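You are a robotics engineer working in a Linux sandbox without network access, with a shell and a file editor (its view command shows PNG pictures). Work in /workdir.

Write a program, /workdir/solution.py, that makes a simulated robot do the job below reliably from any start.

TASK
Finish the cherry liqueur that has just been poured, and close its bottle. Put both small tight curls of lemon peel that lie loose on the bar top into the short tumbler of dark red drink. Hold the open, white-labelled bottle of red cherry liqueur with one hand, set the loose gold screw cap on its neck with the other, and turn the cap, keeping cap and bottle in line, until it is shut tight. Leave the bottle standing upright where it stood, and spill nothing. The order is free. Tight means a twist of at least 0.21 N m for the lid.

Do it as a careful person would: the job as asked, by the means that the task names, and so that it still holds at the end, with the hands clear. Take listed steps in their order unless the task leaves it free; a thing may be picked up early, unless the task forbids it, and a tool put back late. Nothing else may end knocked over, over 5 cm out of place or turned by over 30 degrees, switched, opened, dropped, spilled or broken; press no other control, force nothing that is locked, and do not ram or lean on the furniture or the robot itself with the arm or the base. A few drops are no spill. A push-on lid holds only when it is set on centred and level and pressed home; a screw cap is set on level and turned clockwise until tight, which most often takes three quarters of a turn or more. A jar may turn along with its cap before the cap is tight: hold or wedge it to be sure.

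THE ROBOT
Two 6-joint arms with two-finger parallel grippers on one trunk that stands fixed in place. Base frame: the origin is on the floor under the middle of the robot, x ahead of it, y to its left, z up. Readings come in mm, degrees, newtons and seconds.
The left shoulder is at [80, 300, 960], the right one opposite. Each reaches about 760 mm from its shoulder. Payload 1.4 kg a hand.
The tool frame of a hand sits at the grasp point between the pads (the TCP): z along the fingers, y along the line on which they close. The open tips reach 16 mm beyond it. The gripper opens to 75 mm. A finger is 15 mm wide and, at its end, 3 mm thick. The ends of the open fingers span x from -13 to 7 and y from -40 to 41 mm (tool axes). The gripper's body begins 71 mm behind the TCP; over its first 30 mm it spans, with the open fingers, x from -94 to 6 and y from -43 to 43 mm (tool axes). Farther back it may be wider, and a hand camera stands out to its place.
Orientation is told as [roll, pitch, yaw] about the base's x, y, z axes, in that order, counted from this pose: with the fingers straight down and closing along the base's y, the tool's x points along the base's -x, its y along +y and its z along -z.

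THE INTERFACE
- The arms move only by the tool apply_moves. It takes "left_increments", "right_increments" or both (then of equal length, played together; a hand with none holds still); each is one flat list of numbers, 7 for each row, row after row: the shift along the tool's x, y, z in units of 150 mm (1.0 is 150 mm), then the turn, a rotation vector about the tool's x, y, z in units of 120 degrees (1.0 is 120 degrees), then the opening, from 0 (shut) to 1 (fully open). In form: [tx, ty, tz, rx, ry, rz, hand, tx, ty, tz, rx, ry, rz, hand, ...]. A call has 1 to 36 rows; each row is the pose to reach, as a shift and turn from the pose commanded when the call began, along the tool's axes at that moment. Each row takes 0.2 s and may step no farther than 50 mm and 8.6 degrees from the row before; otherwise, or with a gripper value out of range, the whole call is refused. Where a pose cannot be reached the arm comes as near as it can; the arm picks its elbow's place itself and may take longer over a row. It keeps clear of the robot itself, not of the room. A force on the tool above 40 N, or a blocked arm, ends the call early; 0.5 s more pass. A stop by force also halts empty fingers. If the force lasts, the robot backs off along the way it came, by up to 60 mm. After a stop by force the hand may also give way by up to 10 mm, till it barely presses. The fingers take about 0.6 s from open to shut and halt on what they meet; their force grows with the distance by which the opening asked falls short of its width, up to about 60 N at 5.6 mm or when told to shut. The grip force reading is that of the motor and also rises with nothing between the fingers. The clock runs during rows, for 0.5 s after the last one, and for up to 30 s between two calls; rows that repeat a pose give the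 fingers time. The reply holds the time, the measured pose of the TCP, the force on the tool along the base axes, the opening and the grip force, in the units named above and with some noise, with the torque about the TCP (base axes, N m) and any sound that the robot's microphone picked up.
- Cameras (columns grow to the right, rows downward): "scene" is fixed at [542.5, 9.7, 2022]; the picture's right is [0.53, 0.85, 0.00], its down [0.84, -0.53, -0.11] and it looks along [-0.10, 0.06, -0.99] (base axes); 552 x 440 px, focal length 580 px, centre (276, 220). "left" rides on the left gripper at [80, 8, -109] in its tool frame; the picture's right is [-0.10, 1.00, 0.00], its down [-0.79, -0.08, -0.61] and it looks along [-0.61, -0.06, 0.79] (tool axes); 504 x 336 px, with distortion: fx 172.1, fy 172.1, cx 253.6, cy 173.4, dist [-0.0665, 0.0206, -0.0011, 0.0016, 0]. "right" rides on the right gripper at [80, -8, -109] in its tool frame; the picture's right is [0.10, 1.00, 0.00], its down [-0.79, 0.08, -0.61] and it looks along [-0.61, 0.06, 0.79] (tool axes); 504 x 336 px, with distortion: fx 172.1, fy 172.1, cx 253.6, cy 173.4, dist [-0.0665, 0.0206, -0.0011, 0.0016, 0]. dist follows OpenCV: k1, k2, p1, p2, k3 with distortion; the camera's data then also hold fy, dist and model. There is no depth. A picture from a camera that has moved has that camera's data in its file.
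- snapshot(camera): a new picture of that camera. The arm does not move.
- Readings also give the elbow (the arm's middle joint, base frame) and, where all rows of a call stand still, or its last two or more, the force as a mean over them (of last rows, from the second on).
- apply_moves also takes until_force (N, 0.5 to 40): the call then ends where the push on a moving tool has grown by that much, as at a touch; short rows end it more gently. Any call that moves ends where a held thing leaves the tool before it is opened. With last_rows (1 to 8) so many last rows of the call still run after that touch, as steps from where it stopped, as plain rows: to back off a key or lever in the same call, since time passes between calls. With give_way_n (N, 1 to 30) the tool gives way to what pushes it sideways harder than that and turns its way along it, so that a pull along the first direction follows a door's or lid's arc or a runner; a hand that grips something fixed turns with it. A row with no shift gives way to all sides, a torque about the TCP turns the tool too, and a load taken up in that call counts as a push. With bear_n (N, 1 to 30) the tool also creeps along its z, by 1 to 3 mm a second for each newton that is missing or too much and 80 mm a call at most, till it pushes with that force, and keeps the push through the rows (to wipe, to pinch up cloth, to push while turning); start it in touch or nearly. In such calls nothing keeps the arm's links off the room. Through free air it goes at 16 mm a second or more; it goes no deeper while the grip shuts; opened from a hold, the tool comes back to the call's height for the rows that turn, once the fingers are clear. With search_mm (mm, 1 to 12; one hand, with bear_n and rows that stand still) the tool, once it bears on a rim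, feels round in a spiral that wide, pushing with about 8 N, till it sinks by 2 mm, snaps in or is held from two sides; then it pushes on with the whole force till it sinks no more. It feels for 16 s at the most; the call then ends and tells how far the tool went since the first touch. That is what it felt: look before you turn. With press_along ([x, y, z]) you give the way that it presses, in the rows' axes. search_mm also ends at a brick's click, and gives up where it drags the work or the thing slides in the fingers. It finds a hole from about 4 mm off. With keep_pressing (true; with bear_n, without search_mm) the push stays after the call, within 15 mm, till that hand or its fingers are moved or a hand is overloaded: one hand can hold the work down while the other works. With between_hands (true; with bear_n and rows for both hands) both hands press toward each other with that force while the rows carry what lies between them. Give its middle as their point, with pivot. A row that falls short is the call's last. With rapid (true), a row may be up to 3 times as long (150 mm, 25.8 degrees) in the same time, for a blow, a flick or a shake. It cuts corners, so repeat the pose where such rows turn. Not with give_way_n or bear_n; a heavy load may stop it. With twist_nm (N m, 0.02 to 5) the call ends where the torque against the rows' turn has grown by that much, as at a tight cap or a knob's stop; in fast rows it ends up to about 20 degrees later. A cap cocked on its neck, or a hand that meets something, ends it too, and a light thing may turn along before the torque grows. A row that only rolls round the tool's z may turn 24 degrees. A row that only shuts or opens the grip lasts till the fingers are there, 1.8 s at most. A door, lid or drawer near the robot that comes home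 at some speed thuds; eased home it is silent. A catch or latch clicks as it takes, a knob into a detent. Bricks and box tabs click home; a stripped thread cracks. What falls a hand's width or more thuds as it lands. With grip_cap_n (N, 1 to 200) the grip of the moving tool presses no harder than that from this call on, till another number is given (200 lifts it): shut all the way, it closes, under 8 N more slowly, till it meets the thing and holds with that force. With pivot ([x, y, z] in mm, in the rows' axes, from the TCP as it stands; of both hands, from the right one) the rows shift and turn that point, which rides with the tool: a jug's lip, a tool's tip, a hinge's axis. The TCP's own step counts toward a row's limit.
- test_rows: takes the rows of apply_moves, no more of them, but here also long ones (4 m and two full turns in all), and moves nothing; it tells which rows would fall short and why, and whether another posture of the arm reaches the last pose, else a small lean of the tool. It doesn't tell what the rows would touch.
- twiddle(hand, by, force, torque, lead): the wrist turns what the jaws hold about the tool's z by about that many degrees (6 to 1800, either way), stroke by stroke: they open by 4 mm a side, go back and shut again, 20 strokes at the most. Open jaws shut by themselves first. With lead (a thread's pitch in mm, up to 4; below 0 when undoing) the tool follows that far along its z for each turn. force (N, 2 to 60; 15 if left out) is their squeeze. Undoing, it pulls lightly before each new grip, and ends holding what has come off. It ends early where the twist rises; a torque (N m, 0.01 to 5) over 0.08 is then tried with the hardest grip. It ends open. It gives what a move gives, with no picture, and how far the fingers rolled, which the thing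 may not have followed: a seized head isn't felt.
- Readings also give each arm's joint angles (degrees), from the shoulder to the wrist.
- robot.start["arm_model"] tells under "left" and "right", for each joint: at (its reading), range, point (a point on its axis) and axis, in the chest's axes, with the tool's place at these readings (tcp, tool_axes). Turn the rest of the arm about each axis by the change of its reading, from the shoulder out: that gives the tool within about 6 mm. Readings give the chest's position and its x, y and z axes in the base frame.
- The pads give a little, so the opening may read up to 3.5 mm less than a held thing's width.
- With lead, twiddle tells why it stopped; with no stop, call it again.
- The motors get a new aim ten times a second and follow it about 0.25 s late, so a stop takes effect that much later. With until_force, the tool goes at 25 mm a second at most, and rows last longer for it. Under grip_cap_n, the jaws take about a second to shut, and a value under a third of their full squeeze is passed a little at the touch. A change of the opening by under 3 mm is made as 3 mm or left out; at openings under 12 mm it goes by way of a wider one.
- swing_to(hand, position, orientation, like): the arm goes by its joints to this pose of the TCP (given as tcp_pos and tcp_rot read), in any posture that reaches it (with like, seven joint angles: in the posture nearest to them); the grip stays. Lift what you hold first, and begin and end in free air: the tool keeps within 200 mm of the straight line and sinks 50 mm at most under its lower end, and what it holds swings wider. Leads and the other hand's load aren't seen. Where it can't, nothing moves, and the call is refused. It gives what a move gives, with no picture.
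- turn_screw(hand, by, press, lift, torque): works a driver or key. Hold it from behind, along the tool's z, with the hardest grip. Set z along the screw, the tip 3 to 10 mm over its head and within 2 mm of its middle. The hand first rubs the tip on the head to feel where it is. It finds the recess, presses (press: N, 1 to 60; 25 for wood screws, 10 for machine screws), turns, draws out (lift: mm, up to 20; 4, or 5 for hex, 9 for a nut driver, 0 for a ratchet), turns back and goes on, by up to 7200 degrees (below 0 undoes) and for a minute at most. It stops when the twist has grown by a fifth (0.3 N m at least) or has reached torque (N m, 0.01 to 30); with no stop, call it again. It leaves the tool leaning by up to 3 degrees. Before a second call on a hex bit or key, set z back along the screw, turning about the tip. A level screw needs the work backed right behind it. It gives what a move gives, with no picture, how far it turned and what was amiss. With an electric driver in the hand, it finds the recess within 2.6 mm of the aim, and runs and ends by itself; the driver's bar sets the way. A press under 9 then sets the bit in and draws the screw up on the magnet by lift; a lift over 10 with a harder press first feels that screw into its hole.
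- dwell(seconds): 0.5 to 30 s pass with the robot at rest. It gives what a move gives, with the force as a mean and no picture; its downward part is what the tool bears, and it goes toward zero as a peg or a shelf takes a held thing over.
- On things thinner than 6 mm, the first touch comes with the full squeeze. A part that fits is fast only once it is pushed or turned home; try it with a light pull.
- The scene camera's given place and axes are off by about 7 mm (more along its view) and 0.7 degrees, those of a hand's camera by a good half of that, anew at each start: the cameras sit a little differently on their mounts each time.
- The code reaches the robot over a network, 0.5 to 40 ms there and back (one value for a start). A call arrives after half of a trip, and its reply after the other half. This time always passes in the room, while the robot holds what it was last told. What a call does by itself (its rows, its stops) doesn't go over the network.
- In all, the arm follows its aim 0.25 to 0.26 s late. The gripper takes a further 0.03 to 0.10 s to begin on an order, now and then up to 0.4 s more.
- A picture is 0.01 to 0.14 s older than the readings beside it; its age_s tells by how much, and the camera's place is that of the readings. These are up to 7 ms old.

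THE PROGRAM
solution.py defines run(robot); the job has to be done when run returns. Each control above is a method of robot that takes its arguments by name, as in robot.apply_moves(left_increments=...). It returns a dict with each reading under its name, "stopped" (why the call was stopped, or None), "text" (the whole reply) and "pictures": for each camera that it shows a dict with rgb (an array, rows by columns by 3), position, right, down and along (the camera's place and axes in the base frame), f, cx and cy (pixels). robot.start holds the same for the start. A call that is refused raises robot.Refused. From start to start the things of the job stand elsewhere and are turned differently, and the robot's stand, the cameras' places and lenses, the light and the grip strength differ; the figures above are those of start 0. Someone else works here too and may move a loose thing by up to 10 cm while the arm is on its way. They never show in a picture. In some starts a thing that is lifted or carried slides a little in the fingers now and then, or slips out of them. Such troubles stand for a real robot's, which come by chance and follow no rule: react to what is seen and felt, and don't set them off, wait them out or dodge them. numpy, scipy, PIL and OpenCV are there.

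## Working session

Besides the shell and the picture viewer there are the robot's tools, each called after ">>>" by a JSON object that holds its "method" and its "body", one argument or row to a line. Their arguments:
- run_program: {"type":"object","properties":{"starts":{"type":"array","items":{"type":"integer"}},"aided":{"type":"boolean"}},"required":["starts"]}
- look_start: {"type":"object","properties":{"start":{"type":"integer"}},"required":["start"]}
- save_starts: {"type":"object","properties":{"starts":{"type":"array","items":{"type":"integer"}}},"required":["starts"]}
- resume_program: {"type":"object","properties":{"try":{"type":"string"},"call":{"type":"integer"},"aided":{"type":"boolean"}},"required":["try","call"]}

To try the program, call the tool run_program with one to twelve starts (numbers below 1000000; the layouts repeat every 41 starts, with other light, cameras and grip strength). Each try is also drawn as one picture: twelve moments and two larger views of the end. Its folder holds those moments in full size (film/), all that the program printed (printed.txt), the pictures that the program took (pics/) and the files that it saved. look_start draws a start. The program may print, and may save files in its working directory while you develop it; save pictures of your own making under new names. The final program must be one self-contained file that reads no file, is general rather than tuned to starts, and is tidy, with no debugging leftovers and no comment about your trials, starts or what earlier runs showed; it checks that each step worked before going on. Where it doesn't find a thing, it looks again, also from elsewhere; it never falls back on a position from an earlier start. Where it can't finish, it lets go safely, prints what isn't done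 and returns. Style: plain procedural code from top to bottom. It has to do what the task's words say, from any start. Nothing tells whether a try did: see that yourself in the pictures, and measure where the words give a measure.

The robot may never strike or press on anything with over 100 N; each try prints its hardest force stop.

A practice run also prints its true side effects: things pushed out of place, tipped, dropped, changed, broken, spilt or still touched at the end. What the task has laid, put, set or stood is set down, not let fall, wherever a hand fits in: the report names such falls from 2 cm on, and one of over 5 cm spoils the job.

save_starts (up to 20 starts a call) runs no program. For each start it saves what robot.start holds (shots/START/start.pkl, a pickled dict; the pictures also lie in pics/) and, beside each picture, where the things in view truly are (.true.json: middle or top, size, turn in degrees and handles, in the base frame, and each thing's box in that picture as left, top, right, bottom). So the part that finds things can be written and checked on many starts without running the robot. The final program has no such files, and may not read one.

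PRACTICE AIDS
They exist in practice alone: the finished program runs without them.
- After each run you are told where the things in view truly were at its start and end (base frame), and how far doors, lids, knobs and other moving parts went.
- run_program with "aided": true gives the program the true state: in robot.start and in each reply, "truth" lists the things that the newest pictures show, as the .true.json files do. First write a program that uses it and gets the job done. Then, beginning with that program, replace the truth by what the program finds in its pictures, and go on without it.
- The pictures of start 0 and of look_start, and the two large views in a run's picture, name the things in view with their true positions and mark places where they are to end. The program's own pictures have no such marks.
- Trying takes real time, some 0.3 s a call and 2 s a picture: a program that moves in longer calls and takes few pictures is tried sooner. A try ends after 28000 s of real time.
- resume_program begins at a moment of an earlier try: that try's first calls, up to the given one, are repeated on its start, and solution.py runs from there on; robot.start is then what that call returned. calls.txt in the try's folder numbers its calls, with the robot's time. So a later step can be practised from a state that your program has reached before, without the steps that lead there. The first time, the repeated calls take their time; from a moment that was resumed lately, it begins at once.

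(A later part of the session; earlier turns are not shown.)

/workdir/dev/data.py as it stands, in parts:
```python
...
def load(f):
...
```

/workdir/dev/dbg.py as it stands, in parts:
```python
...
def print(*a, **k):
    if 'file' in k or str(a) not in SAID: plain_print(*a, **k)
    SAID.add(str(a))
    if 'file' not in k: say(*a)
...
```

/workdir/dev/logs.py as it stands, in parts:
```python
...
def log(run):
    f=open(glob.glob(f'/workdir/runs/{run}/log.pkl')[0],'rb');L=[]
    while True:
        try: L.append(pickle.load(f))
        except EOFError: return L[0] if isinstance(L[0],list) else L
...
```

```bash
cd /workdir/dev; cat p3_*.py p4_*.py p7_*.py
```

```text
# ------------------------------------------------------------------ planning

def grid(*ranges):
    """All combinations of the ranges' values, one flat array for each range."""
    return [values.ravel().astype(float) for values in np.meshgrid(*ranges, indexing="ij")]


def span(a, b):
    """Roughly how far the arm sweeps between two sets of joint angles."""
    return length((a - b) * [8, 7, 5, 3, 3, 1.5])


def choose(hand, paths, costs, opening, least, ample, **options):
    """Index and total cost of the best of paths (n, poses, 6), or (None, inf).

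    A path must keep least clear of everything; each mm short of ample adds 1 to its cost.
    Paths that end near a pose where something went wrong cost more.
    """
    costs = costs + sum(10 * (span(paths[:, -1], pose) < 100) for pose in arms[hand]["setbacks"])
    usable = np.flatnonzero(in_range(hand, paths).all(-1))
    usable = usable[np.argsort(costs[usable], kind="stable")]
    best, lowest = None, np.inf
    size = max(1, 200 // paths.shape[1])
    for first in range(0, len(usable), size):
        part = usable[first:first + size]
        if costs[part[0]] >= lowest:
            break
        gaps = clearance(hand, paths[part], opening, **options).min(-1)
        totals = np.where(gaps >= least, costs[part] + np.maximum(ample - gaps, 0), np.inf)
        if totals.min() < lowest:
            best, lowest = part[totals.argmin()], totals.min()
    return best, lowest


def route(hand, goal):
    """Joint path from the arm's pose to goal through free air, or None.

    Trees of free moves grow from both ends till they meet. A load stays over the bar if it can.
    """
    start, opening, loaded = aimed_joints(hand), arms[hand]["opening"], arms[hand]["load"] is not None
    ends = clearance(hand, np.array([start, goal]), opening)
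    brink = min(25, *(depth_on_bar(tool_pose(hand, np.array([start, goal]))[0]) - 3))
    random = np.random.default_rng(0)

    def advance(a, b):
        line = np.linspace(a, b, 3 + int(span(a, b) / 14))
        need = np.minimum(ends[0] - 2 + 0.12 * span(line, start), ends[1] - 2 + 0.12 * span(line, goal))
        free = clearance(hand, line, opening) >= np.minimum(need, margin)
        free &= (depth_on_bar(tool_pose(hand, line)[0]) >= brink) | (not over_bar)
        return line[:np.argmin(np.append(free, False))], free.all()

    def shortened(path):
        ahead = next(k for k in range(len(path) - 1, 0, -1) if k == 1 or advance(path[0], path[k])[1])
        return [path[ahead], *(shortened(path[ahead:]) if ahead < len(path) - 1 else [])]

    for margin, over_bar, count in ((25, loaded, 100), (12, loaded, 400), (12, False, 600)):
        if advance(start, goal)[1]:
            return [goal]
        trees = [[start]], [[goal]]
        for attempt in range(count):
            spread = random.uniform(0.1, 0.6 + attempt / 150) * np.array([25, 30, 30, 30, 35, 15])
            target = start + random.uniform() * (goal - start) + spread * random.normal(size=6)
            target = np.clip(target, JOINT_LOW + 6, JOINT_HIGH - 6)
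            for tree in trees[::(-1) ** attempt]:
                branch = min(tree, key=lambda path: span(path[-1], target))
                line, met = advance(branch[-1], target)
                if len(line) < 3:
                    break
                target = line[-1 if met else 2 * len(line) // 3]
                tree.append([*branch, line[len(line) // 3], target])
            else:
                if met:
                    return shortened(trees[0][-1] + trees[1][-1][-2::-1])
    return None


def travel(hand, goal):
    """Go to goal through free air. Tells whether the arm got there."""
    path = route(hand, goal)
    if path is None:
        return False
    return follow(hand, [*np.repeat(path, 2, axis=0), goal, goal]) is None


def front_pose(hand, inward, height, yaw, pitch, roll, depth=0.0):
    """Joints for a pose in front of the bar, as like the one asked for as there is room for.

    inward, yaw and roll count toward the robot's middle, from the arm's base and the bar's normal.
    """
    normal, side = direction(world["bar_heading"]), -SIDE[hand]
    back, shift, rise, tilt = grid(np.arange(0, 420, 20), (-60, 0, 60), (-80, -40, 0, 40), (0, 12, 24))
    places = (at_height(arm_base(hand), height + rise)
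              + (depth - back - depth_on_bar(arm_base(hand)))[:, None] * normal
              + (side * (inward + shift))[:, None] * np.cross(UP, normal))
    poses = solve_joints(hand, places, aim(world["bar_heading"] + side * yaw, pitch + tilt, side * roll))
    costs = 0.1 * back + 0.15 * np.abs(shift) + 0.2 * np.abs(rise) + 0.6 * tilt
    best, _ = choose(hand, poses[:, None], costs, arms[hand]["opening"], 20, 40)
    return None if best is None else poses[best]


def park(hand):
    goal = front_pose(hand, -60, 130, 10, 25, 0, depth=-150)
    return goal is not None and travel(hand, goal)


def leave_start(hand):
    """Draw the hand back from the bar and raise it above the bar's top."""
    place, axes = tool_pose(hand, aimed_joints(hand))
    points, radii = arm_spheres(hand, aimed_joints(hand), FULL_OPENING)
    back = np.clip((depth_on_bar(points) + radii).max() + 20, 0, max(place[0] - 228, 0))
    place = place - back * direction(world["bar_heading"])
    for goal in (place, np.maximum(place, [-np.inf, -np.inf, BAR_Z + 50])):
        path = straight(hand, goal)
        if in_range(hand, path).all():
            follow(hand, path, step=25)


# --------------------------------------------------------------- calibration

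def mounted(view, errors):
    """The view with its camera's errors applied; a hand's camera is told in the tool's axes."""
    place, axes = view["mount"]
    return {**view, "place": place + errors[9:12] @ axes,
            "axes": Rotation.from_rotvec(errors[12:], degrees=True).as_matrix() @ axes}


def camera_pose(view, errors):
    """Place and axes of a view's camera, given that camera's errors."""
    own = mounted(view, errors)
    place, axes = own["place"], own["axes"]
    if view["camera"] in HANDS:
        arm = arms[view["camera"]]
        joints = np.array([view["arms"][view["camera"]], arm["first_joints"]]) + errors[:6]
        (tool, first), (frame, _) = tool_pose(view["camera"], joints)
        place, axes = arm["first_place"] + errors[6:9] + tool - first + frame @ place, axes @ frame.T
    return place, axes


def unhidden(view):
    """Mask of the pixels that the robot's arms do not cover."""
    mask = np.ones(view["shade"].shape, np.uint8)
    for hand in HANDS:
        joints = view["arms"][hand] + arms[hand]["offset"]
        place, axes, bulk = chain(hand, joints)
        fingers = finger_points(view["openings"][hand])
        body = np.column_stack(grid((-94, 6), (-45, 45), (-62, -101, -125)))
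        for part in (fingers[fingers[:, 1] < 0], fingers[fingers[:, 1] > 0], body):
            outline = project(view, place + part @ axes.T)
            outline = outline[np.isfinite(outline).all(1)].astype(np.int32)
            if len(outline) > 2:
                cv2.fillConvexPoly(mask, cv2.convexHull(outline), 0)
        if hand != view["camera"]:
            centres = np.vstack([bulk, place + axes @ [-44, 0, -125]])
            for centre, pixel in zip(centres, project(view, centres)):
                if np.isfinite(pixel).all():
                    radius = 45 * view["lens"][0, 0] / ((centre - view["place"]) @ view["axes"][2])
                    cv2.circle(mask, pixel.astype(int).tolist(), int(radius), 0, -1)
    return cv2.erode(mask, np.ones((9, 9))) > 0


def straight_edges(view):
    """For each straight edge in the view, the normal of its plane and its length in pixels."""
    grey = (255 * (view["rgb"].mean(-1) / 255) ** 0.7).astype(np.uint8)
    ends = cv2.createLineSegmentDetector(cv2.LSD_REFINE_STD).detect(grey)[0]
    ends = np.zeros((0, 2, 2)) if ends is None else ends.reshape(-1, 2, 2)
    sizes = length(ends[:, 0] - ends[:, 1])
    keep = (sizes > 14) & (sample(view["seen"].astype(np.float32), ends.mean(1)) > 0.9)
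    if not keep.any():
        return np.zeros((0, 3)), np.zeros(0)
    normals = np.cross(camera_rays(view, ends[keep, 0]), camera_rays(view, ends[keep, 1]))
    return normals / length(normals)[:, None], sizes[keep]


def find_gripper(hand, views):
    """Where the open gripper's middle lies in the axes of its own camera."""
    view = mounted(views[0], ERROR_MEAN)
    shade = cv2.GaussianBlur(np.mean([view["shade"] for view in views], 0), (0, 0), 0.7)
    first, last, lighter = np.moveaxis(GRIPPER_EDGES * [1, SIDE[hand], 1], 1, 0)
    points = np.linspace(first, last, 8)
    best = np.zeros(3)
    for step in (2.0, 0.7, 0.2):
        shifts = best + step * np.column_stack(grid(*[range(-7, 8)] * 3))
        light, dark = (values_at(view, shade, points + shifts[:, None, None] + side * lighter) for side in (0.9, -0.9))
        best = shifts[np.clip(light - dark, -0.6, 0.6).mean((1, 2)).argmax()]
    return view["axes"] @ (GRIPPER_MIDDLE + best - view["place"])


def calibrate(views, marks, widths):
    """Fit the cameras' errors, the bar's heading and the places of marks to the views.

    The room's straight edges run along, across or upright to the bar; marks are yellow things on it.
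    widths are the outlier limits of the successive rounds. Returns the marks' places.
    """
    count = len(ERROR_SPREAD)
    state = np.concatenate([world["errors"][camera] for camera in CAMERAS]
                           + [[world["bar_heading"]], marks[:, :2].ravel()])
    shared = np.arange(3 * count, len(state))
    spread = np.concatenate([ERROR_SPREAD, ERROR_SPREAD, 1.8 * ERROR_SPREAD, np.full(len(shared), 500.0)])
    expected = np.concatenate([ERROR_MEAN, ERROR_MEAN, np.zeros(count), state[shared]])

    def misfit(view, values, pairing=None):
        place, axes = camera_pose(view, values[:count])
        normals, sizes = view["edges"]
        slants = np.degrees(normals @ axes @ turn(2, values[count]))
        places = np.column_stack([values[count + 1:].reshape(-1, 2), marks[:, 2]])
        misses = project({**view, "place": place, "axes": axes}, places)[:, None] - view["blobs"][:, :2]
        if pairing is None:
            near = length(misses) * length(places - place)[:, None] / view["lens"][0, 0] < 25
            pairing = np.abs(slants).argmin(1), near & (near.sum(1, keepdims=True) == 1)
        slants = slants[np.arange(len(slants)), pairing[0]] / np.hypot(0.4, 16 / sizes)
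        misses = [slants, misses[pairing[1]].ravel()]
        if view["camera"] in HANDS:
            own = mounted(view, values[:count])
            misses.append(own["axes"] @ (GRIPPER_MIDDLE - own["place"]) - arms[view["camera"]]["gripper"])
        return np.concatenate(misses), pairing

    for width in widths:
        normal, pull = np.diag(spread ** -2), (expected - state) / spread ** 2
        for view in views:
            used = np.concatenate([count * CAMERAS.index(view["camera"]) + np.arange(count), shared])
            misses, pairing = misfit(view, state[used])
            slopes = np.nan_to_num([(misfit(view, state[used] + step, pairing)[0] - misses) / 0.01
                                    for step in 0.01 * np.eye(len(used))])
            weighted = slopes / (1 + (misses / width) ** 2) ** 2
            normal[np.ix_(used, used)] += weighted @ slopes.T
            pull[used] -= weighted @ misses
        state = state + np.linalg.solve(normal, pull)

    world["errors"] = dict(zip(CAMERAS, state[:3 * count].reshape(3, count)))
    world["bar_heading"] = state[3 * count]
    for hand, arm in arms.items():
        arm["offset"] = world["errors"][hand][:6]
        arm["shift"] = arm["shift"] + (arm["first_place"] + world["errors"][hand][6:9]
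                                       - tool_pose(hand, arm["first_joints"] + arm["offset"])[0])
    for view in views:
        view["place"], view["axes"] = camera_pose(view, world["errors"][view["camera"]])
    return np.column_stack([state[shared[1:]].reshape(-1, 2), marks[:, 2]])


# -------------------------------------------------------------------- looking

def require(condition, trouble):
    if not condition:
        raise RuntimeError(trouble)


def take_view(camera):
    """A new picture, with the camera's place corrected as far as it is known."""
    view = make_view(camera, world["robot"].snapshot(camera=camera)["pictures"][camera])
    view["arms"] = {hand: read_joints(hand) for hand in HANDS}
    view["openings"] = {hand: arms[hand]["opening"] for hand in HANDS}
    view["mount"] = view["place"], view["axes"]
    if camera in HANDS:
        tool, frame = motor_pose(camera, view["arms"][camera])
        view["mount"] = (view["place"] + arms[camera]["shift"] - tool) @ frame, view["axes"] @ frame
    view["place"], view["axes"] = camera_pose(view, world["errors"][camera])
    prepare(view)
    return view


def survey():
    """Pictures of the bar from both hands in varied poses, and from the scene camera."""
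    world["free_depth"] = 0.0
    random = np.random.default_rng(world["surveys"])
    wishes = SURVEY + min(world["surveys"], 1) * SURVEY_PLAY * random.uniform(-1, 1, SURVEY.shape)
    world["surveys"] += 1
    views = []
    for hand in HANDS:
        for wish in wishes:
            goal = front_pose(hand, *wish)
            if goal is not None and travel(hand, goal):
                views.append(take_view(hand))
        park(hand)
    return views + [take_view("scene")]


def learn_cameras(views):
    for hand in HANDS:
        own = [view for view in views if view["camera"] == hand]
        require(len(own) >= 3, f"the {hand} hand has no room to look round")
        arms[hand]["gripper"] = find_gripper(hand, own)
    calibrate(views, np.zeros((0, 3)), (8, 6, 4, 3, 2))
    marks = [place for place, owners in yellow_things(views, 13) if len(owners) >= 4]
    calibrate(views, np.reshape(marks, (-1, 3)), (8, 5, 3, 2, 2))
    world["bar_edge"] = find_mat(views, [world["bar_heading"]],
                                 world["bar_edge"] + np.arange(-40.0, 41), (3, 6))[1]
    world["calibrated"] = True


def find_things(views):
    """Note where the bottle, the tumbler and the loose cap and curls are."""
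    things, places = world["things"], strip_places()
    for name in ("bottle", "tumbler"):
        place = find_glass(name, views, places)
        require(glass_evidence(name, views, place) > 0, f"the {name} is not in sight")
        things[name] = place
        places = places[length(places - things[name]) > 62]
    loose = [(at_height(place, 0), [views[index] for index in owners])
             for place, owners in yellow_things(views) if len(owners) >= 4]
    things = {name: things[name] for name in ("bottle", "tumbler")}
    for index, (place, showing) in enumerate(sorted(loose, key=lambda pair: -cap_likeness(*pair))):
        if index == 0 and cap_likeness(place, showing) > 0.58:
            things["cap"] = place
        else:
            things[f"curl {index}"] = place
            world["curl_axes"][f"curl {index}"] = fit_curl(showing, place)[0]
    world["things"] = things
    world["afloat"] = peel_afloat(views, things["tumbler"])
    world["capped"] = "cap" not in things and cap_on_neck(views, things["bottle"])
    world["deepest"] = max(world["deepest"], *(depth_on_bar(place) + 30 for place in things.values()))
    world["free_depth"] = world["deepest"]


def confirm(name, watcher):
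    """Make sure that the bottle or tumbler has not been moved; if no camera shows it, the watcher seeks a view."""
    evidence = glass_evidence(name, [take_view(camera) for camera in CAMERAS], world["things"][name])
    if abs(evidence) < 0.3:
        for wish in SURVEY:
            goal = front_pose(watcher, *wish)
            if abs(evidence) < 0.3 and goal is not None and travel(watcher, goal):
                evidence += glass_evidence(name, [take_view(watcher)], world["things"][name])
        require(park(watcher), f"the {watcher} hand did not get out of the way")
    require(evidence >= 0, f"the {name} is no longer where it was")


def plan_look(hand, name, yaw):
    """Joints from which the hand's camera looks down on a small thing from close by, about along yaw."""
    swing, distance, slope, below = grid(range(-60, 61, 15), (150, 180, 220, 260), (45, 35, 25), (18, 28, 8))
    target = at_height(world["things"][name], 10)
    cameras = target - distance[:, None] * (turn(2, yaw + swing) @ turn(1, slope))[..., 0]
    axes = aim(yaw + swing, 90 - CAMERA_TILT - slope + below)
    poses = solve_joints(hand, cameras - axes @ (CAMERA_PLACE * [1, SIDE[hand], 1]), axes)
    sight = np.linspace(target, cameras, 20)
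    gaps = [thing_distance(glass, world["things"][glass], sight) for glass in ("bottle", "tumbler")]
    poses[np.min(gaps, axis=(0, 1)) < 15] = np.nan
    costs = 0.15 * np.abs(swing) + 0.1 * distance + 0.4 * (45 - slope) + 0.25 * np.abs(below - 18)
    best, _ = choose(hand, poses[:, None], costs, arms[hand]["opening"], 15, 30)
    return None if best is None else poses[best]


def locate(name, view):
    """Where the view shows a curl or the cap, near its noted place; None if it is not there."""
    place = world["things"][name]
    spot = nearest_blob(view, place, CAP_HEIGHT / 2)
    if name != "cap":
        axis, spot = fit_curl([view], place)
        if abs((axis - world["curl_axes"][name] + 90) % 180 - 90) > 25:
            return None
    return spot if length(spot - place) < 16 else None
```

```bash
cd /workdir/dev; cat logs.py; python3 - <<'E'
import pickle, numpy as np, cv2
f=open('../runs/043_start120/log.pkl','rb'); V=[]
while True:
    try: V.append(pickle.load(f))
    except EOFError: break
ims=[]
for v in V:
    if v['tag'] in('hover','seated','held cap'):
        print(v['tag'],v['call'],v['camera'])
        ims.append(cv2.resize(v['rgb'][60:300,130:380],None,fx=2,fy=2,interpolation=cv2.INTER_CUBIC))
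im=np.vstack([np.hstack(ims[1:4]),np.hstack(ims[3:6])]) if len(ims)>=6 else np.hstack(ims)
cv2.imwrite('/tmp/a.png',im[...,::-1])
E
sed -n 165,190p ../runs/043_start120/calls.txt | cut -c1-200
```

```text
from lib import *
import lib,pickle,glob,sys
np.set_printoptions(suppress=True,precision=1,linewidth=220)
def log(run):
    f=open(glob.glob(f'/workdir/runs/{run}/log.pkl')[0],'rb');L=[]
    while True:
        try: L.append(pickle.load(f))
        except EOFError: return L[0] if isinstance(L[0],list) else L
def restore(v):
    a,w=pickle.loads(v['state'] if isinstance(v['state'],bytes) else pickle.dumps(v['state']));arms.clear();arms.update(a);world.clear();world.update(w)
    v=dict(v);v['rgb']=v['rgb'].astype(np.float32);v['shade']=np.log(v['rgb'].mean(-1)+12);prepare(v);return v
def draw(v,sc=1.5,marks=True,gain=1.0):
    im=cv2.resize(np.clip(v['rgb']*gain,0,255).astype(np.uint8),None,fx=sc,fy=sc,interpolation=cv2.INTER_CUBIC)
    def pts(P,c):
        for p in project(v,P).reshape(-1,2):
            if np.isfinite(p).all(): cv2.circle(im,tuple(((p+.5)*sc-.5).round().astype(int).tolist()),int(sc>2),c,-1)
    if marks:
      for n,L in v['truth'].items():
        for t in L:
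            if n=='tumbler':
                for r,h in ((34,0),(39,92),(32,22)): pts(ring(v,t[:3],r,h,np.arange(0,360,10)),(0,255,0))
            if n=='bottle':
                for r,h in ((36,0),(12.5,253),(12.5,190)): pts(ring(v,t[:3],r,h,np.arange(0,360,15)),(0,255,0))
    if v['camera']!='scene': im=im[::-1,::-1].copy()
    cv2.putText(im,v['tag']+' '+v['camera'],(4,14),0,0.5,(0,255,0),1);return im
def sheet(name,ims,cols):
    H=max(i.shape[0] for i in ims);W=max(i.shape[1] for i in ims)
    ims=[cv2.copyMakeBorder(i,0,H-i.shape[0],0,W-i.shape[1],0) for i in ims]
    while len(ims)%cols: ims.append(ims[0]*0)
    cv2.imwrite('/workdir/pics/'+name+'.png',np.vstack([np.hstack(ims[i:i+cols]) for i in range(0,len(ims),cols)])[...,::-1])
def crop(v,centre,half,sc=5,gain=1.6,marks=True):
    im=draw(v,sc,marks,gain);p=(project(v,centre)+.5)*sc
    if v['camera']!='scene': p=np.array(im.shape[1::-1])-p
    half=np.array(half)*sc
    return cv2.getRectSubPix(im,tuple((2*half).astype(int).tolist()),tuple(p.tolist()))
held cap 133 left
held cap 159 left
hover 168 left
held cap 248 left
hover 256 left
seated 267 left
165 276.1 s apply_moves
166 279.6 s apply_moves
167 283.1 s apply_moves
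168 283.2 s snapshot
169 286.8 s apply_moves
170 290.3 s apply_moves
171 293.9 s apply_moves
172 298.4 s apply_moves
173 301.4 s apply_moves
174 304.5 s apply_moves
175 307.5 s apply_moves
176 310.4 s apply_moves
177 313.4 s apply_moves
178 316.3 s apply_moves
179 319.3 s apply_moves
180 322.2 s apply_moves
181 325.2 s apply_moves
182 328.1 s apply_moves
183 331.1 s apply_moves
184 334.0 s apply_moves
185 337.0 s apply_moves
186 339.9 s apply_moves
187 342.9 s apply_moves
188 345.0 s apply_moves
189 348.6 s apply_moves
190 350.6 s apply_moves
```

View /tmp/a.png

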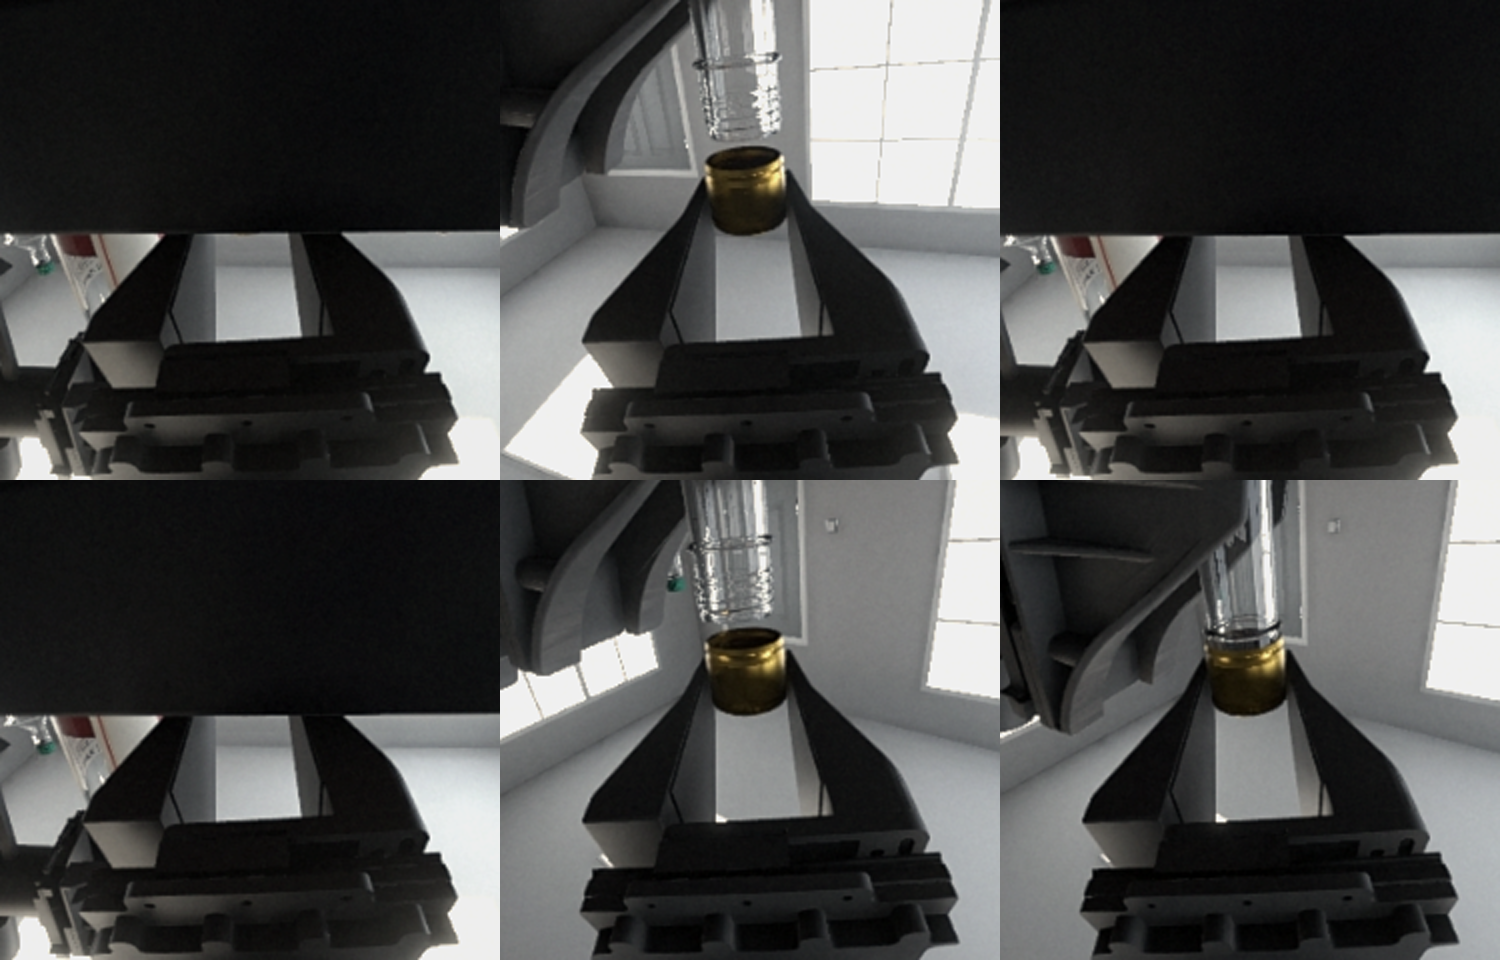

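```bash
cd /workdir/dev; cat p5_*.py
```

```text
# ------------------------------------------------------------ finding things

def on_plane(view, pixels, height):
    """Where the rays through pixels meet the level at this height over the bar."""
    rays = camera_rays(view, pixels) @ view["axes"]
    return view["place"] + rays * (BAR_Z + height - view["place"][2]) / np.minimum(rays[:, 2:], -1e-3)


def yellow_mask(view):
    """Yellow and golden pixels, with the white glints next to them."""
    red, green, blue = np.moveaxis(cv2.GaussianBlur(view["rgb"], (0, 0), 0.6), -1, 0)
    yellow = np.minimum(red, 1.25 * green) - blue
    mask = (yellow > 0.2 * red + 7) & (green > 0.66 * red)
    mask &= yellow > 0.25 * cv2.dilate(yellow, np.ones((5, 5)))
    ground = cv2.medianBlur(green.astype(np.uint8), 31).astype(np.float32)
    glint = (green > 1.6 * ground + 20) & (yellow > -5) & (cv2.dilate(mask.astype(np.uint8), np.ones((7, 7))) > 0)
    return cv2.morphologyEx((mask | glint).astype(np.uint8), cv2.MORPH_CLOSE, np.ones((3, 3)))


def yellow_blobs(view):
    """Middle column and row, and size in pixels, of each yellow patch that is wholly in sight."""
    count, labels = cv2.connectedComponents(cv2.dilate(view["yellow"], None))
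    hidden = np.pad(~view["seen"][1:-1, 1:-1], 1, constant_values=True)
    blobs = []
    for label in np.setdiff1d(np.arange(1, count), labels[hidden]):
        pixels = np.argwhere((labels == label) & (view["yellow"] > 0))[:, ::-1].astype(np.float32)
        if len(pixels) > 6:
            middle, sides, _ = cv2.minAreaRect(pixels)
            blobs.append([*middle, max(sides) + 1])
    return np.reshape(blobs, (-1, 3))


def nearest_blob(view, place, height):
    """The place on the bar under the view's yellow patch that lies nearest to place."""
    require(len(view["blobs"]), "nothing yellow is in sight")
    spots = at_height(on_plane(view, view["blobs"][:, :2], height), 0)
    return spots[length(spots - place).argmin()]


def in_sight(view, points):
    return sample(view["seen"].astype(np.float32), project(view, points)) > 0.9


def behind_bottle(view, places, margin):
    """Whether the bottle stands within margin of the line from the camera to each of places."""
    line = at_height(places, 12)[..., None, :]
    line = line + np.linspace(0, 1, 30)[:, None] ** 1.5 * (view["place"] - line)
    return thing_distance("bottle", world["things"]["bottle"], line).min(-1) < margin


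def in_glass(view, pixel):
    """Whether a pixel shows the bottle or the drink, once their places are known."""
    if "tumbler" not in world["things"]:
        return False
    afloat = length((on_plane(view, pixel, DRINK_HEIGHT)[0] - world["things"]["tumbler"])[:2]) < 40
    return afloat or behind_bottle(view, on_plane(view, pixel, 12)[0], 0)


def yellow_things(views, tolerance=9.0):
    """Places of the small yellow things on the dark strip, each with the views that show it."""
    origins, rays, owners = [], [], []
    for index, view in enumerate(views):
        for blob in view["blobs"]:
            offset = on_plane(view, blob[:2], 9)[0] - view["place"]
            size = blob[2] * (offset @ view["axes"][2]) / view["lens"][0, 0]
            on_strip = -15 < depth_on_bar(view["place"] + offset) < STRIP_DEPTH + 30
            if on_strip and 11 < size < 62 and not in_glass(view, blob[:2]):
                origins.append(view["place"])
                rays.append(offset)
                owners.append(index)
    origins, rays, owners = np.reshape(origins, (-1, 3)), np.reshape(rays, (-1, 3)), np.array(owners)
    found = []
    while len(rays):
        ranges = length(rays)
        across = (np.eye(3) - rays[:, :, None] * rays[:, None] / ranges[:, None, None] ** 2)
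        across = across / np.minimum(tolerance * (0.7 + ranges / 1000), 1.5 * tolerance)[:, None, None]

        def support(place):
            return length(np.einsum("nij,nj->ni", across, place - origins)) < 1

        place = max(origins + rays, key=lambda guess: support(guess).sum())
        for _ in range(3):
            near = support(place)
            misses = np.einsum("nij,nj->ni", across[near], origins[near] - place)
            place = place + np.append(np.linalg.lstsq(across[near, :, :2].reshape(-1, 2), misses.ravel())[0], 0)
        found.append((place, np.unique(owners[near])))
        origins, rays, owners = origins[~near], rays[~near], owners[~near]
    return found


def ring(view, places, radius, height, angles):
    """Points round each of places, at angles from the side that faces the camera."""
    facing = heading(view["place"] - places)
    return at_height(places, height)[..., None, :] + radius * direction(facing[..., None] + np.asarray(angles))


def cap_likeness(place, views):
    """How much of a cap's outline the yellow thing at place fills; a curl fills about half."""
    shares = []
    for view in views:
        points = np.vstack([ring(view, place, 13, 21, np.arange(0, 360, 30)),
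                            ring(view, place, 14, 9, np.arange(-75, 76, 25))])
        shares.append(np.nanmean(np.append(values_at(view, view["yellow"].astype(np.float32), points), 0)))
    return np.median(shares)


def cap_on_neck(views, bottle):
    """Whether most views show gold at the top of the bottle."""
    shares = []
    for view in views:
        points = np.vstack([ring(view, bottle, 15, height, np.arange(-60, 61, 20)) for height in (241, 247, 253)])
        if in_sight(view, points).all():
            shares.append(values_at(view, view["yellow"].astype(np.float32), points).mean())
    return bool(shares) and np.median(shares) > 0.3


def peel_afloat(views, tumbler):
    """Whether several views show yellow on the drink."""
    points = around(at_height(tumbler, DRINK_HEIGHT + 2), 3, 7)
    shares = [values_at(view, view["yellow"].astype(np.float32), points).mean() for view in views
              if in_sight(view, points).all() and not behind_bottle(view, tumbler, 35)]
    return np.sum(np.greater(shares, 0.05)) >= 2


def fit_curl(views, place):
    """Heading of the axis of the curl near place, and its middle as the first view shows it."""
    along, across = grid(np.linspace(-1, 1, 25), (-1, 0, 1))
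    winding = np.radians(-260 * along)
    ribbon = np.column_stack([12.5 * along + 2.5 * across * (1 - 0.4 * along ** 2),
                              7 * np.sin(winding), CURL_RADIUS + 7 * np.cos(winding)])
    angles = np.arange(0, 180, 5.0)
    ribbons = ribbon @ np.swapaxes(turn(2, angles), 1, 2)
    middles, scores = [], []
    for view in views:
        spot = nearest_blob(view, place, CURL_RADIUS)
        middles.append(around(spot, 1, 5))
        yellow = cv2.GaussianBlur(view["yellow"].astype(np.float32), (0, 0), 0.8)
        scores.append(np.nan_to_num(values_at(view, yellow, middles[-1][:, None, None] + ribbons)).mean(-1))
    best = np.sum(np.max(scores, 1), 0).argmax()
    return angles[best], middles[0][scores[0][:, best].argmax()]


def band_score(name, view, places):
    """How well the view shows the bottle's red foot or the tumbler's dark drink at places; NaN if hidden."""
    if name == "bottle":
        image, radius, height, under = view["redness"], 35.0, 9, (44, 0)
    else:
        image, radius, height, under = view["darkness"], 34.0, 20, (40, 5)
    arc = np.arange(-60, 61, 20)
    inside = values_at(view, image, ring(view, places, radius - 1, height, arc))
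    flanks = values_at(view, image, ring(view, places, radius - 3, height, (-70, 70)))
    ahead = values_at(view, image, ring(view, places, *under, arc))
    beside = values_at(view, image, ring(view, places, radius + 7, height, (-80, 80)))
    front = np.clip((inside - ahead) / 0.25, -1, 1).mean(-1)
    sides = np.clip((flanks - beside) / 0.25, -1, 1)
    score = (front + np.minimum(front, sides.min(-1)) + 0.5 * np.minimum(front, sides.max(-1))) / 2.5
    if name == "bottle":
        return score
    strip = values_at(view, image, strip_places(30, STRIP_DEPTH - 15))
    darker = np.median(inside, -1) - np.median(np.append(strip[np.isfinite(strip)], 0))
    return np.where(behind_bottle(view, places, 12), np.nan, np.minimum(score, 0.5 + darker / 0.3))


def outline_strengths(name, view, places):
    """Strength of the picture's edges along the outline of the thing at places; NaN where hidden."""
    def side(profile, heights, angle):
        return np.concatenate([ring(view, places, np.interp(h, *profile.T), h, [angle]) for h in heights], -2)

    if name == "bottle":
        steps = [side(BOTTLE_PROFILE, np.linspace(5, 110, 12), angle) for angle in (-83, 83)]
        steps.append(ring(view, places, 35, 3, np.arange(-75, 76, 15)))
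        ridges = []
    else:
        steps = [ring(view, places, 33, DRINK_HEIGHT, np.arange(0, 360, 20)),
                 ring(view, places, 33, 14.5, np.arange(-60, 61, 15))]
        ridges = [side(TUMBLER_PROFILE, np.linspace(30, 88, 8), angle) for angle in (-83, 83)]
        ridges.append(ring(view, places, 38.5, TUMBLER_HEIGHT, np.arange(0, 360, 15)))
    strengths = []
    for index, line in enumerate(steps + ridges):
        pixels = project(view, line)
        along = np.gradient(pixels, axis=-2)
        normal = 1.2 * along[..., ::-1] * [1, -1] / (length(along)[..., None] + 1e-6)
        before, on, after = (sample(view["tones"], pixels + k * normal) for k in (-1, 0, 1))
        contrast = length(after - before) if index < len(steps) else length(2 * on - before - after)
        strengths.append(np.minimum(contrast / 0.5, 1))
    return np.concatenate(strengths, -1)


def around(place, step, count):
    """A square of places about place."""
    return place + step * np.column_stack(grid(range(-count, count + 1), range(-count, count + 1), [0]))


def glass_evidence(name, views, place):
    """How much the views speak for the bottle or tumbler being at place; under 0, against it."""
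    evidence = 0.0
    for view in views:
        spots = around(place, 2, 3)
        strengths, band = outline_strengths(name, view, spots), band_score(name, view, spots)
        seen = np.isfinite(strengths).mean()
        if seen > 0.4 and np.isfinite(band).all():
            scores = 2 * np.nansum(strengths, -1) / np.isfinite(strengths).sum(-1) + np.clip(band, 0, 1)
            evidence += seen * (scores.max() - GLASS_SCORE[name])
    return evidence


def find_glass(name, views, places):
    """The likeliest place of the bottle or tumbler, searched from places."""
    def band(spots):
        scores = np.array([band_score(name, view, spots) for view in views])
        return np.nansum(np.maximum(scores, -0.1), 0) / np.maximum(np.isfinite(scores).sum(0), 0.4 * len(views))

    def fit(spots):
        outlines = np.nan_to_num([outline_strengths(name, view, spots) for view in views], nan=0.15)
        return band(spots) + 2 * outlines.mean((0, 2)) - unlikely(spots)

    def unlikely(spots):
        return 0.01 * np.clip(depth_on_bar(spots) - STRIP_DEPTH - 10, 0, 30)

    spots = places[np.argsort(unlikely(places) - band(places))[:60]]
    for step in (1.5, 0.4):
        spots = around(spots[fit(spots).argmax()], step, 5)
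    return spots[fit(spots).argmax()]


def strip_places(step=7.0, deepest=STRIP_DEPTH + 55):
    normal = direction(world["bar_heading"])
    depth, across = grid(np.arange(25, deepest, step), np.arange(-650, 750, step))
    return BAR_Z * UP + (world["bar_edge"] + depth)[:, None] * normal + across[:, None] * np.cross(UP, normal)


def prepare(view):
    """Add to a view what the searches look at."""
    view["seen"] = unhidden(view)
    view["edges"] = straight_edges(view)
    view["yellow"] = yellow_mask(view)
    view["blobs"] = yellow_blobs(view)
    rgb = np.where(view["seen"][..., None], view["rgb"], np.nan).astype(np.float32)
    view["tones"] = np.log(rgb + 12)
    view["darkness"] = -view["tones"].mean(-1)
    view["redness"] = view["tones"][..., 0] - view["tones"][..., 1] - np.maximum(view["tones"][..., 1] - view["tones"][..., 2], 0)
```

```bash
cd /workdir/dev; cat p6_*.py
```

```text
# --------------------------------------------------------------- grip planning

NO_PLAN = {"cost": np.inf}


def cheapest(plans):
    return min(plans, key=lambda plan: plan["cost"], default=NO_PLAN)


def plan_approach(hand, places, point, poses, costs, opening, least, ample, distance=60.0, **options):
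    """The best straight approach that brings a point of the tool to one of places.

    poses holds the candidates' yaw, pitch, roll and the slope that the hand comes down on.
    """
    yaw, pitch, roll, slope = np.broadcast_arrays(*poses)
    axes = aim(yaw, pitch, roll)
    back = (turn(2, yaw) @ turn(1, slope))[..., 0] * -distance
    steps = np.linspace(1, 0, 4)[:, None] * back[:, None]
    paths = solve_joints(hand, (places - axes @ point)[:, None] + steps, axes[:, None])
    strain = np.maximum(42 - paths[..., 2], 0) + np.maximum(np.abs(paths[..., 4] - 90) - 60, 0)
    best, cost = choose(hand, paths, costs + 0.3 * strain.max(-1), opening, least, ample, **options)
    if best is None:
        return NO_PLAN
    return {"cost": cost, "hand": hand, "path": paths[best], "opening": opening,
            "yaw": yaw[best], "pitch": pitch[best], "roll": roll[best]}


def plan_pinch(hand, name, place, pitches=range(5, 81, 5), rolls=(0,), axis=None, ignore=(), **options):
    """A fingertip grip on a curl or the cap at place; axis is the heading of a curl's axis."""
    swing, pitch, roll, slope = grid(range(-90, 91, 6), pitches, rolls, (90, 45))
    yaw = bearing(hand, place) + swing
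    closing = aim(yaw, pitch, roll)[..., 1]
    tilt = np.degrees(np.arcsin(np.abs(closing[:, 2])))
    costs = 0.06 * np.abs(swing) + 0.15 * np.abs(pitch - 25) + 0.05 * np.abs(roll) + tilt + 3 * (slope < 90)
    if axis is not None:
        costs += np.interp((axis - heading(closing)) % 180, *CURL_GRIP_COST.T)
    height, opening = (CAP_HEIGHT / 2, CAP_OPENING) if name == "cap" else (CURL_RADIUS, CURL_OPENING)
    level = tilt < 10
    return plan_approach(hand, at_height(place, height), PINCH_POINT,
                         (yaw[level], pitch[level], roll[level], slope[level]), costs[level],
                         opening, 2, 16, ignore=("bar", name, *ignore), **options)


def plan_curl_pinch(hand, name, place, **options):
    return plan_pinch(hand, name, place, rolls=(0, -10, 10, -20, 20, -50, 50, -90, 90),
                      axis=world["curl_axes"][name], **options)


def plan_side_grip(hand, place, pitch, **options):
    """A grip on the standing cap from the side, as needed to turn it on the neck."""
    swing, slope = grid(range(-70, 71, 10), (45, 75, 20))
    return plan_approach(hand, at_height(place, CAP_HEIGHT / 2), CAP_POINT,
                         (bearing(hand, place) + swing, pitch, 0, slope),
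                         0.06 * np.abs(swing) + 0.05 * np.abs(slope - 45), CAP_OPENING, 6, 16,
                         ignore=("bar", "cap"), **options)


def plan_rake(hand, name):
    """How to lay the shut fingers over a curl that is too far off for a pinch, their tip well beyond it."""
    place = world["things"][name]
    swing, pitch, roll, height = grid(range(-30, 31, 10), range(54, 67, 3), (-90, -75, 75, 90), range(2, 14))
    yaw, beyond = bearing(hand, place) + swing, (2 * CURL_RADIUS + 1 - height) * np.tan(np.radians(pitch))
    return plan_approach(hand, at_height(place + beyond[:, None] * direction(yaw), height), FINGERTIP,
                         (yaw, pitch, roll, 55), 0.25 * np.abs(swing) - 0.1 * np.abs(roll) - 1.5 * beyond, 0, 3, 6,
                         distance=68.0, ignore=("bar", name, OTHER[hand]))


def plan_release(hand, opening, **options):
    """The lowest pose in the tumbler's mouth at which the fingers can let go of a curl."""
    tumbler = world["things"]["tumbler"]
    swing, pitch, height, ahead, slope = grid(range(-60, 61, 15), range(5, 96, 10), range(50, 121, 7),
                                              (-10, 0, 10), (90, 45))
    yaw = bearing(hand, tumbler) + swing
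    places = at_height(tumbler + ahead[:, None] * direction(yaw), height)
    costs = 0.3 * (height - 50) + 0.05 * np.abs(swing) + 0.3 * np.abs(ahead) + 2 * (slope < 90)
    return plan_approach(hand, places, PINCH_POINT, (yaw, pitch, 0, slope), costs, opening, 7, 11, **options)


def free_spots(name, depths, radius):
    """Places on the strip with room for the named thing."""
    normal = direction(world["bar_heading"])
    depth, across = grid(depths, np.arange(-450, 451, 40))
    spots = BAR_Z * UP + (world["bar_edge"] + depth)[:, None] * normal + across[:, None] * np.cross(UP, normal)
    return spots[room_at(name, spots) > radius]


def room_at(name, spots):
    """Distance from spots to the nearest other thing."""
    gaps = [length((spots - place)[..., :2]) - (40 if other in ("bottle", "tumbler") else CAP_RADIUS)
            for other, place in world["things"].items() if other != name]
    return np.min(gaps, axis=0)


def plan_relay(name, depths, plan_next, things=None):
    """How to move a small thing to a spot where plan_next(spot) finds a grip on it."""
    place = world["things"][name]
    picks = [plan_pinch(hand, name, place, [pitch], things=things) for hand in HANDS for pitch in (15, 25, 35, 45)]
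    if name != "cap":
        picks += [plan_curl_pinch(hand, name, place) for hand in HANDS]
    spots = free_spots(name, depths, 45)
    spots = sorted(((plan_next(spot)["cost"] + 0.02 * length(spot - place), spot) for spot in spots),
                   key=lambda pair: pair[0])
    best = NO_PLAN
    for cost, spot in spots:
        for pick in picks:
            if cost + pick["cost"] < best["cost"]:
                pitches = [pick["pitch"]] if name == "cap" else range(5, 81, 5)
                put = plan_pinch(pick["hand"], name, spot, pitches, things=things)
                best = cheapest([best, {**pick, "cost": cost + pick["cost"] + put["cost"], "spot": spot}])
    return best


def plan_neck_grip(hand, place, yaws, costs, **options):
    yaw, pitch = grid(yaws, (100, 108, 92))
    things = {**world["things"], "bottle": place}
    return plan_approach(hand, at_height(place, NECK_GRIP_HEIGHT), NECK_POINT, (yaw, pitch, 0, 0),
                         np.repeat(costs, 3) + 0.2 * np.abs(pitch - 100), NECK_OPENING, 6, 12,
                         distance=70.0, things=things, **options)


def carry_way(start, end, bulge, share):
    """Places at each share of the way from start to end, which bows out sideways by bulge."""
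    aside = bulge * direction(heading(end - start) + 90)
    return start + share[:, None] * (end - start) + np.sin(np.pi * share)[:, None] * aside


def carry_line(hand, places, yaws, pitch, lift):
    """Joints for the gripped neck with the bottle over each of places."""
    axes = aim(yaws, pitch)
    return solve_joints(hand, at_height(places, NECK_GRIP_HEIGHT + lift) - axes @ NECK_POINT, axes)


def plan_carry(hand, spot, twist):
    """How to move the bottle to spot, turning it by about twist."""
    place, share = world["things"]["bottle"], np.linspace(0, 1, 20)
    ways = {bulge: carry_way(place, spot, bulge, share) for bulge in (0, 25, -25, 50, -50, 80, -80)}
    ways = {bulge: way for bulge, way in ways.items()
            if room_at("bottle", way).min() > min(55, room_at("bottle", way[[0, -1]]).min() - 1)
            and depth_on_bar(way).min() > min(45, depth_on_bar(way[[0, -1]]).min() - 1)
            and depth_on_bar(way).max() < max(STRIP_DEPTH - 40, depth_on_bar(way[[0, -1]]).max() + 1)}
    best = NO_PLAN
    for swing in (0, -15, 15, -30, 30, -45, 45) if ways else ():
        yaw = bearing(hand, place) + swing
        grip = plan_neck_grip(hand, place, [yaw], [0.1 * abs(swing)])
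        if grip["cost"] >= best["cost"]:
            continue
        changes = np.arange(-60.0, 61, 10)
        put = plan_neck_grip(hand, spot, yaw + twist + changes, 0.25 * np.abs(changes))
        if grip["cost"] + put["cost"] < best["cost"]:
            lines = [carry_line(hand, way, yaw + share * (put["yaw"] - yaw), grip["pitch"], 20) for way in ways.values()]
            index, cost = choose(hand, np.array(lines), 0.15 * np.abs(list(ways)), 25, 10, 20, ignore=("bottle",))
            if index is not None:
                best = cheapest([best, {**grip, "cost": grip["cost"] + put["cost"] + cost,
                                        "end_yaw": put["yaw"], "bulge": list(ways)[index]}])
    return best


def turning_poses(hand, place, yaws, pitch, height, point=CAP_POINT):
    axes = aim(yaws, pitch)
    return solve_joints(hand, at_height(place, height) - axes @ point, axes)


def plan_strokes(hand, place, pitch, partner):
    """The widest run of yaws, from high to low, through which the hand can turn the cap on the neck."""
    yaws = bearing(hand, place) + np.arange(90.0, -91, -5)
    poses = turning_poses(hand, place, yaws, pitch, SEATED_HEIGHT)
    hovers = turning_poses(hand, place, yaws, pitch, HOVER_HEIGHT)
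    good = in_range(hand, poses) & in_range(hand, hovers) & (np.abs(poses[:, 4] - 90) < 70)
    things = {**world["things"], "bottle": place}
    good[good] = clearance(hand, poses[good], CAP_OPENING, things=things, partner=partner) >= 3
    runs = np.split(yaws, np.flatnonzero(np.diff(good)) + 1)[int(not good[0])::2]
    return max(runs, key=len, default=yaws[:0])


def plan_station(turner, place):
    """How the other hand holds the bottle at place while the turner screws the cap on."""
    holder = OTHER[turner]
    away = np.arange(-30.0, 61, 10)
    hold = plan_neck_grip(holder, place, bearing(holder, place) - SIDE[holder] * away,
                          0.15 * np.abs(away - 40), ignore=(turner,))
    if hold is NO_PLAN:
        return NO_PLAN
    plans = []
    for pitch in (72, 80):
        yaws = plan_strokes(turner, place, pitch, hold["path"][-1])
        if len(yaws) >= 7:
            cost = hold["cost"] + 500 / min(5 * len(yaws), 90) + 0.2 * (80 - pitch)
            plans.append({"cost": cost, "turner": turner, "hold": hold, "pitch": pitch, "place": place,
                          "yaws": yaws[:19]})
    return cheapest(plans)


def plan_cap_fetch(station):
    """The turner's side grip on the cap, or else the move that brings the cap within such a grip."""
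    things = {**world["things"], "bottle": station["place"]}

    def side_grip(place):
        holder = station["hold"]["hand"]
        if SIDE[holder] * (bearing(holder, place) - bearing(holder, station["place"])) > 0:
            return NO_PLAN
        return plan_side_grip(station["turner"], place, station["pitch"], things=things,
                              partner=station["hold"]["path"][-1])

    direct = side_grip(world["things"]["cap"]) if "cap" in world["things"] else {"cost": 0}
    return direct if direct is not NO_PLAN else plan_relay("cap", (55,), side_grip, things)


def plan_capping():
    """Where to cap the bottle and with which hands; it is moved only if that helps much."""
    place = world["things"]["bottle"]
    stations = []
    for spot in [place, *free_spots("bottle", (50, 85, 120, 160), 60)]:
        effort = 0 if spot is place else 25 + 0.03 * length(spot - place)
        stations += [{**station, "cost": station["cost"] + effort}
                     for station in (plan_station(turner, spot) for turner in HANDS) if station is not NO_PLAN]
    best = NO_PLAN
    for station in sorted(stations, key=lambda plan: plan["cost"]):
        if station["cost"] + 8 >= best["cost"]:
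            break
        carry = {"cost": 0}
        if station["place"] is not place:
            carry = cheapest([plan_carry(hand, station["place"], 0) for hand in HANDS])
        if station["cost"] + 0.3 * carry["cost"] < best["cost"]:
            cost = station["cost"] + 0.3 * carry["cost"] + 0.5 * plan_cap_fetch(station)["cost"]
            best = cheapest([best, {**station, "cost": cost, "carry": carry}])
    return best
```

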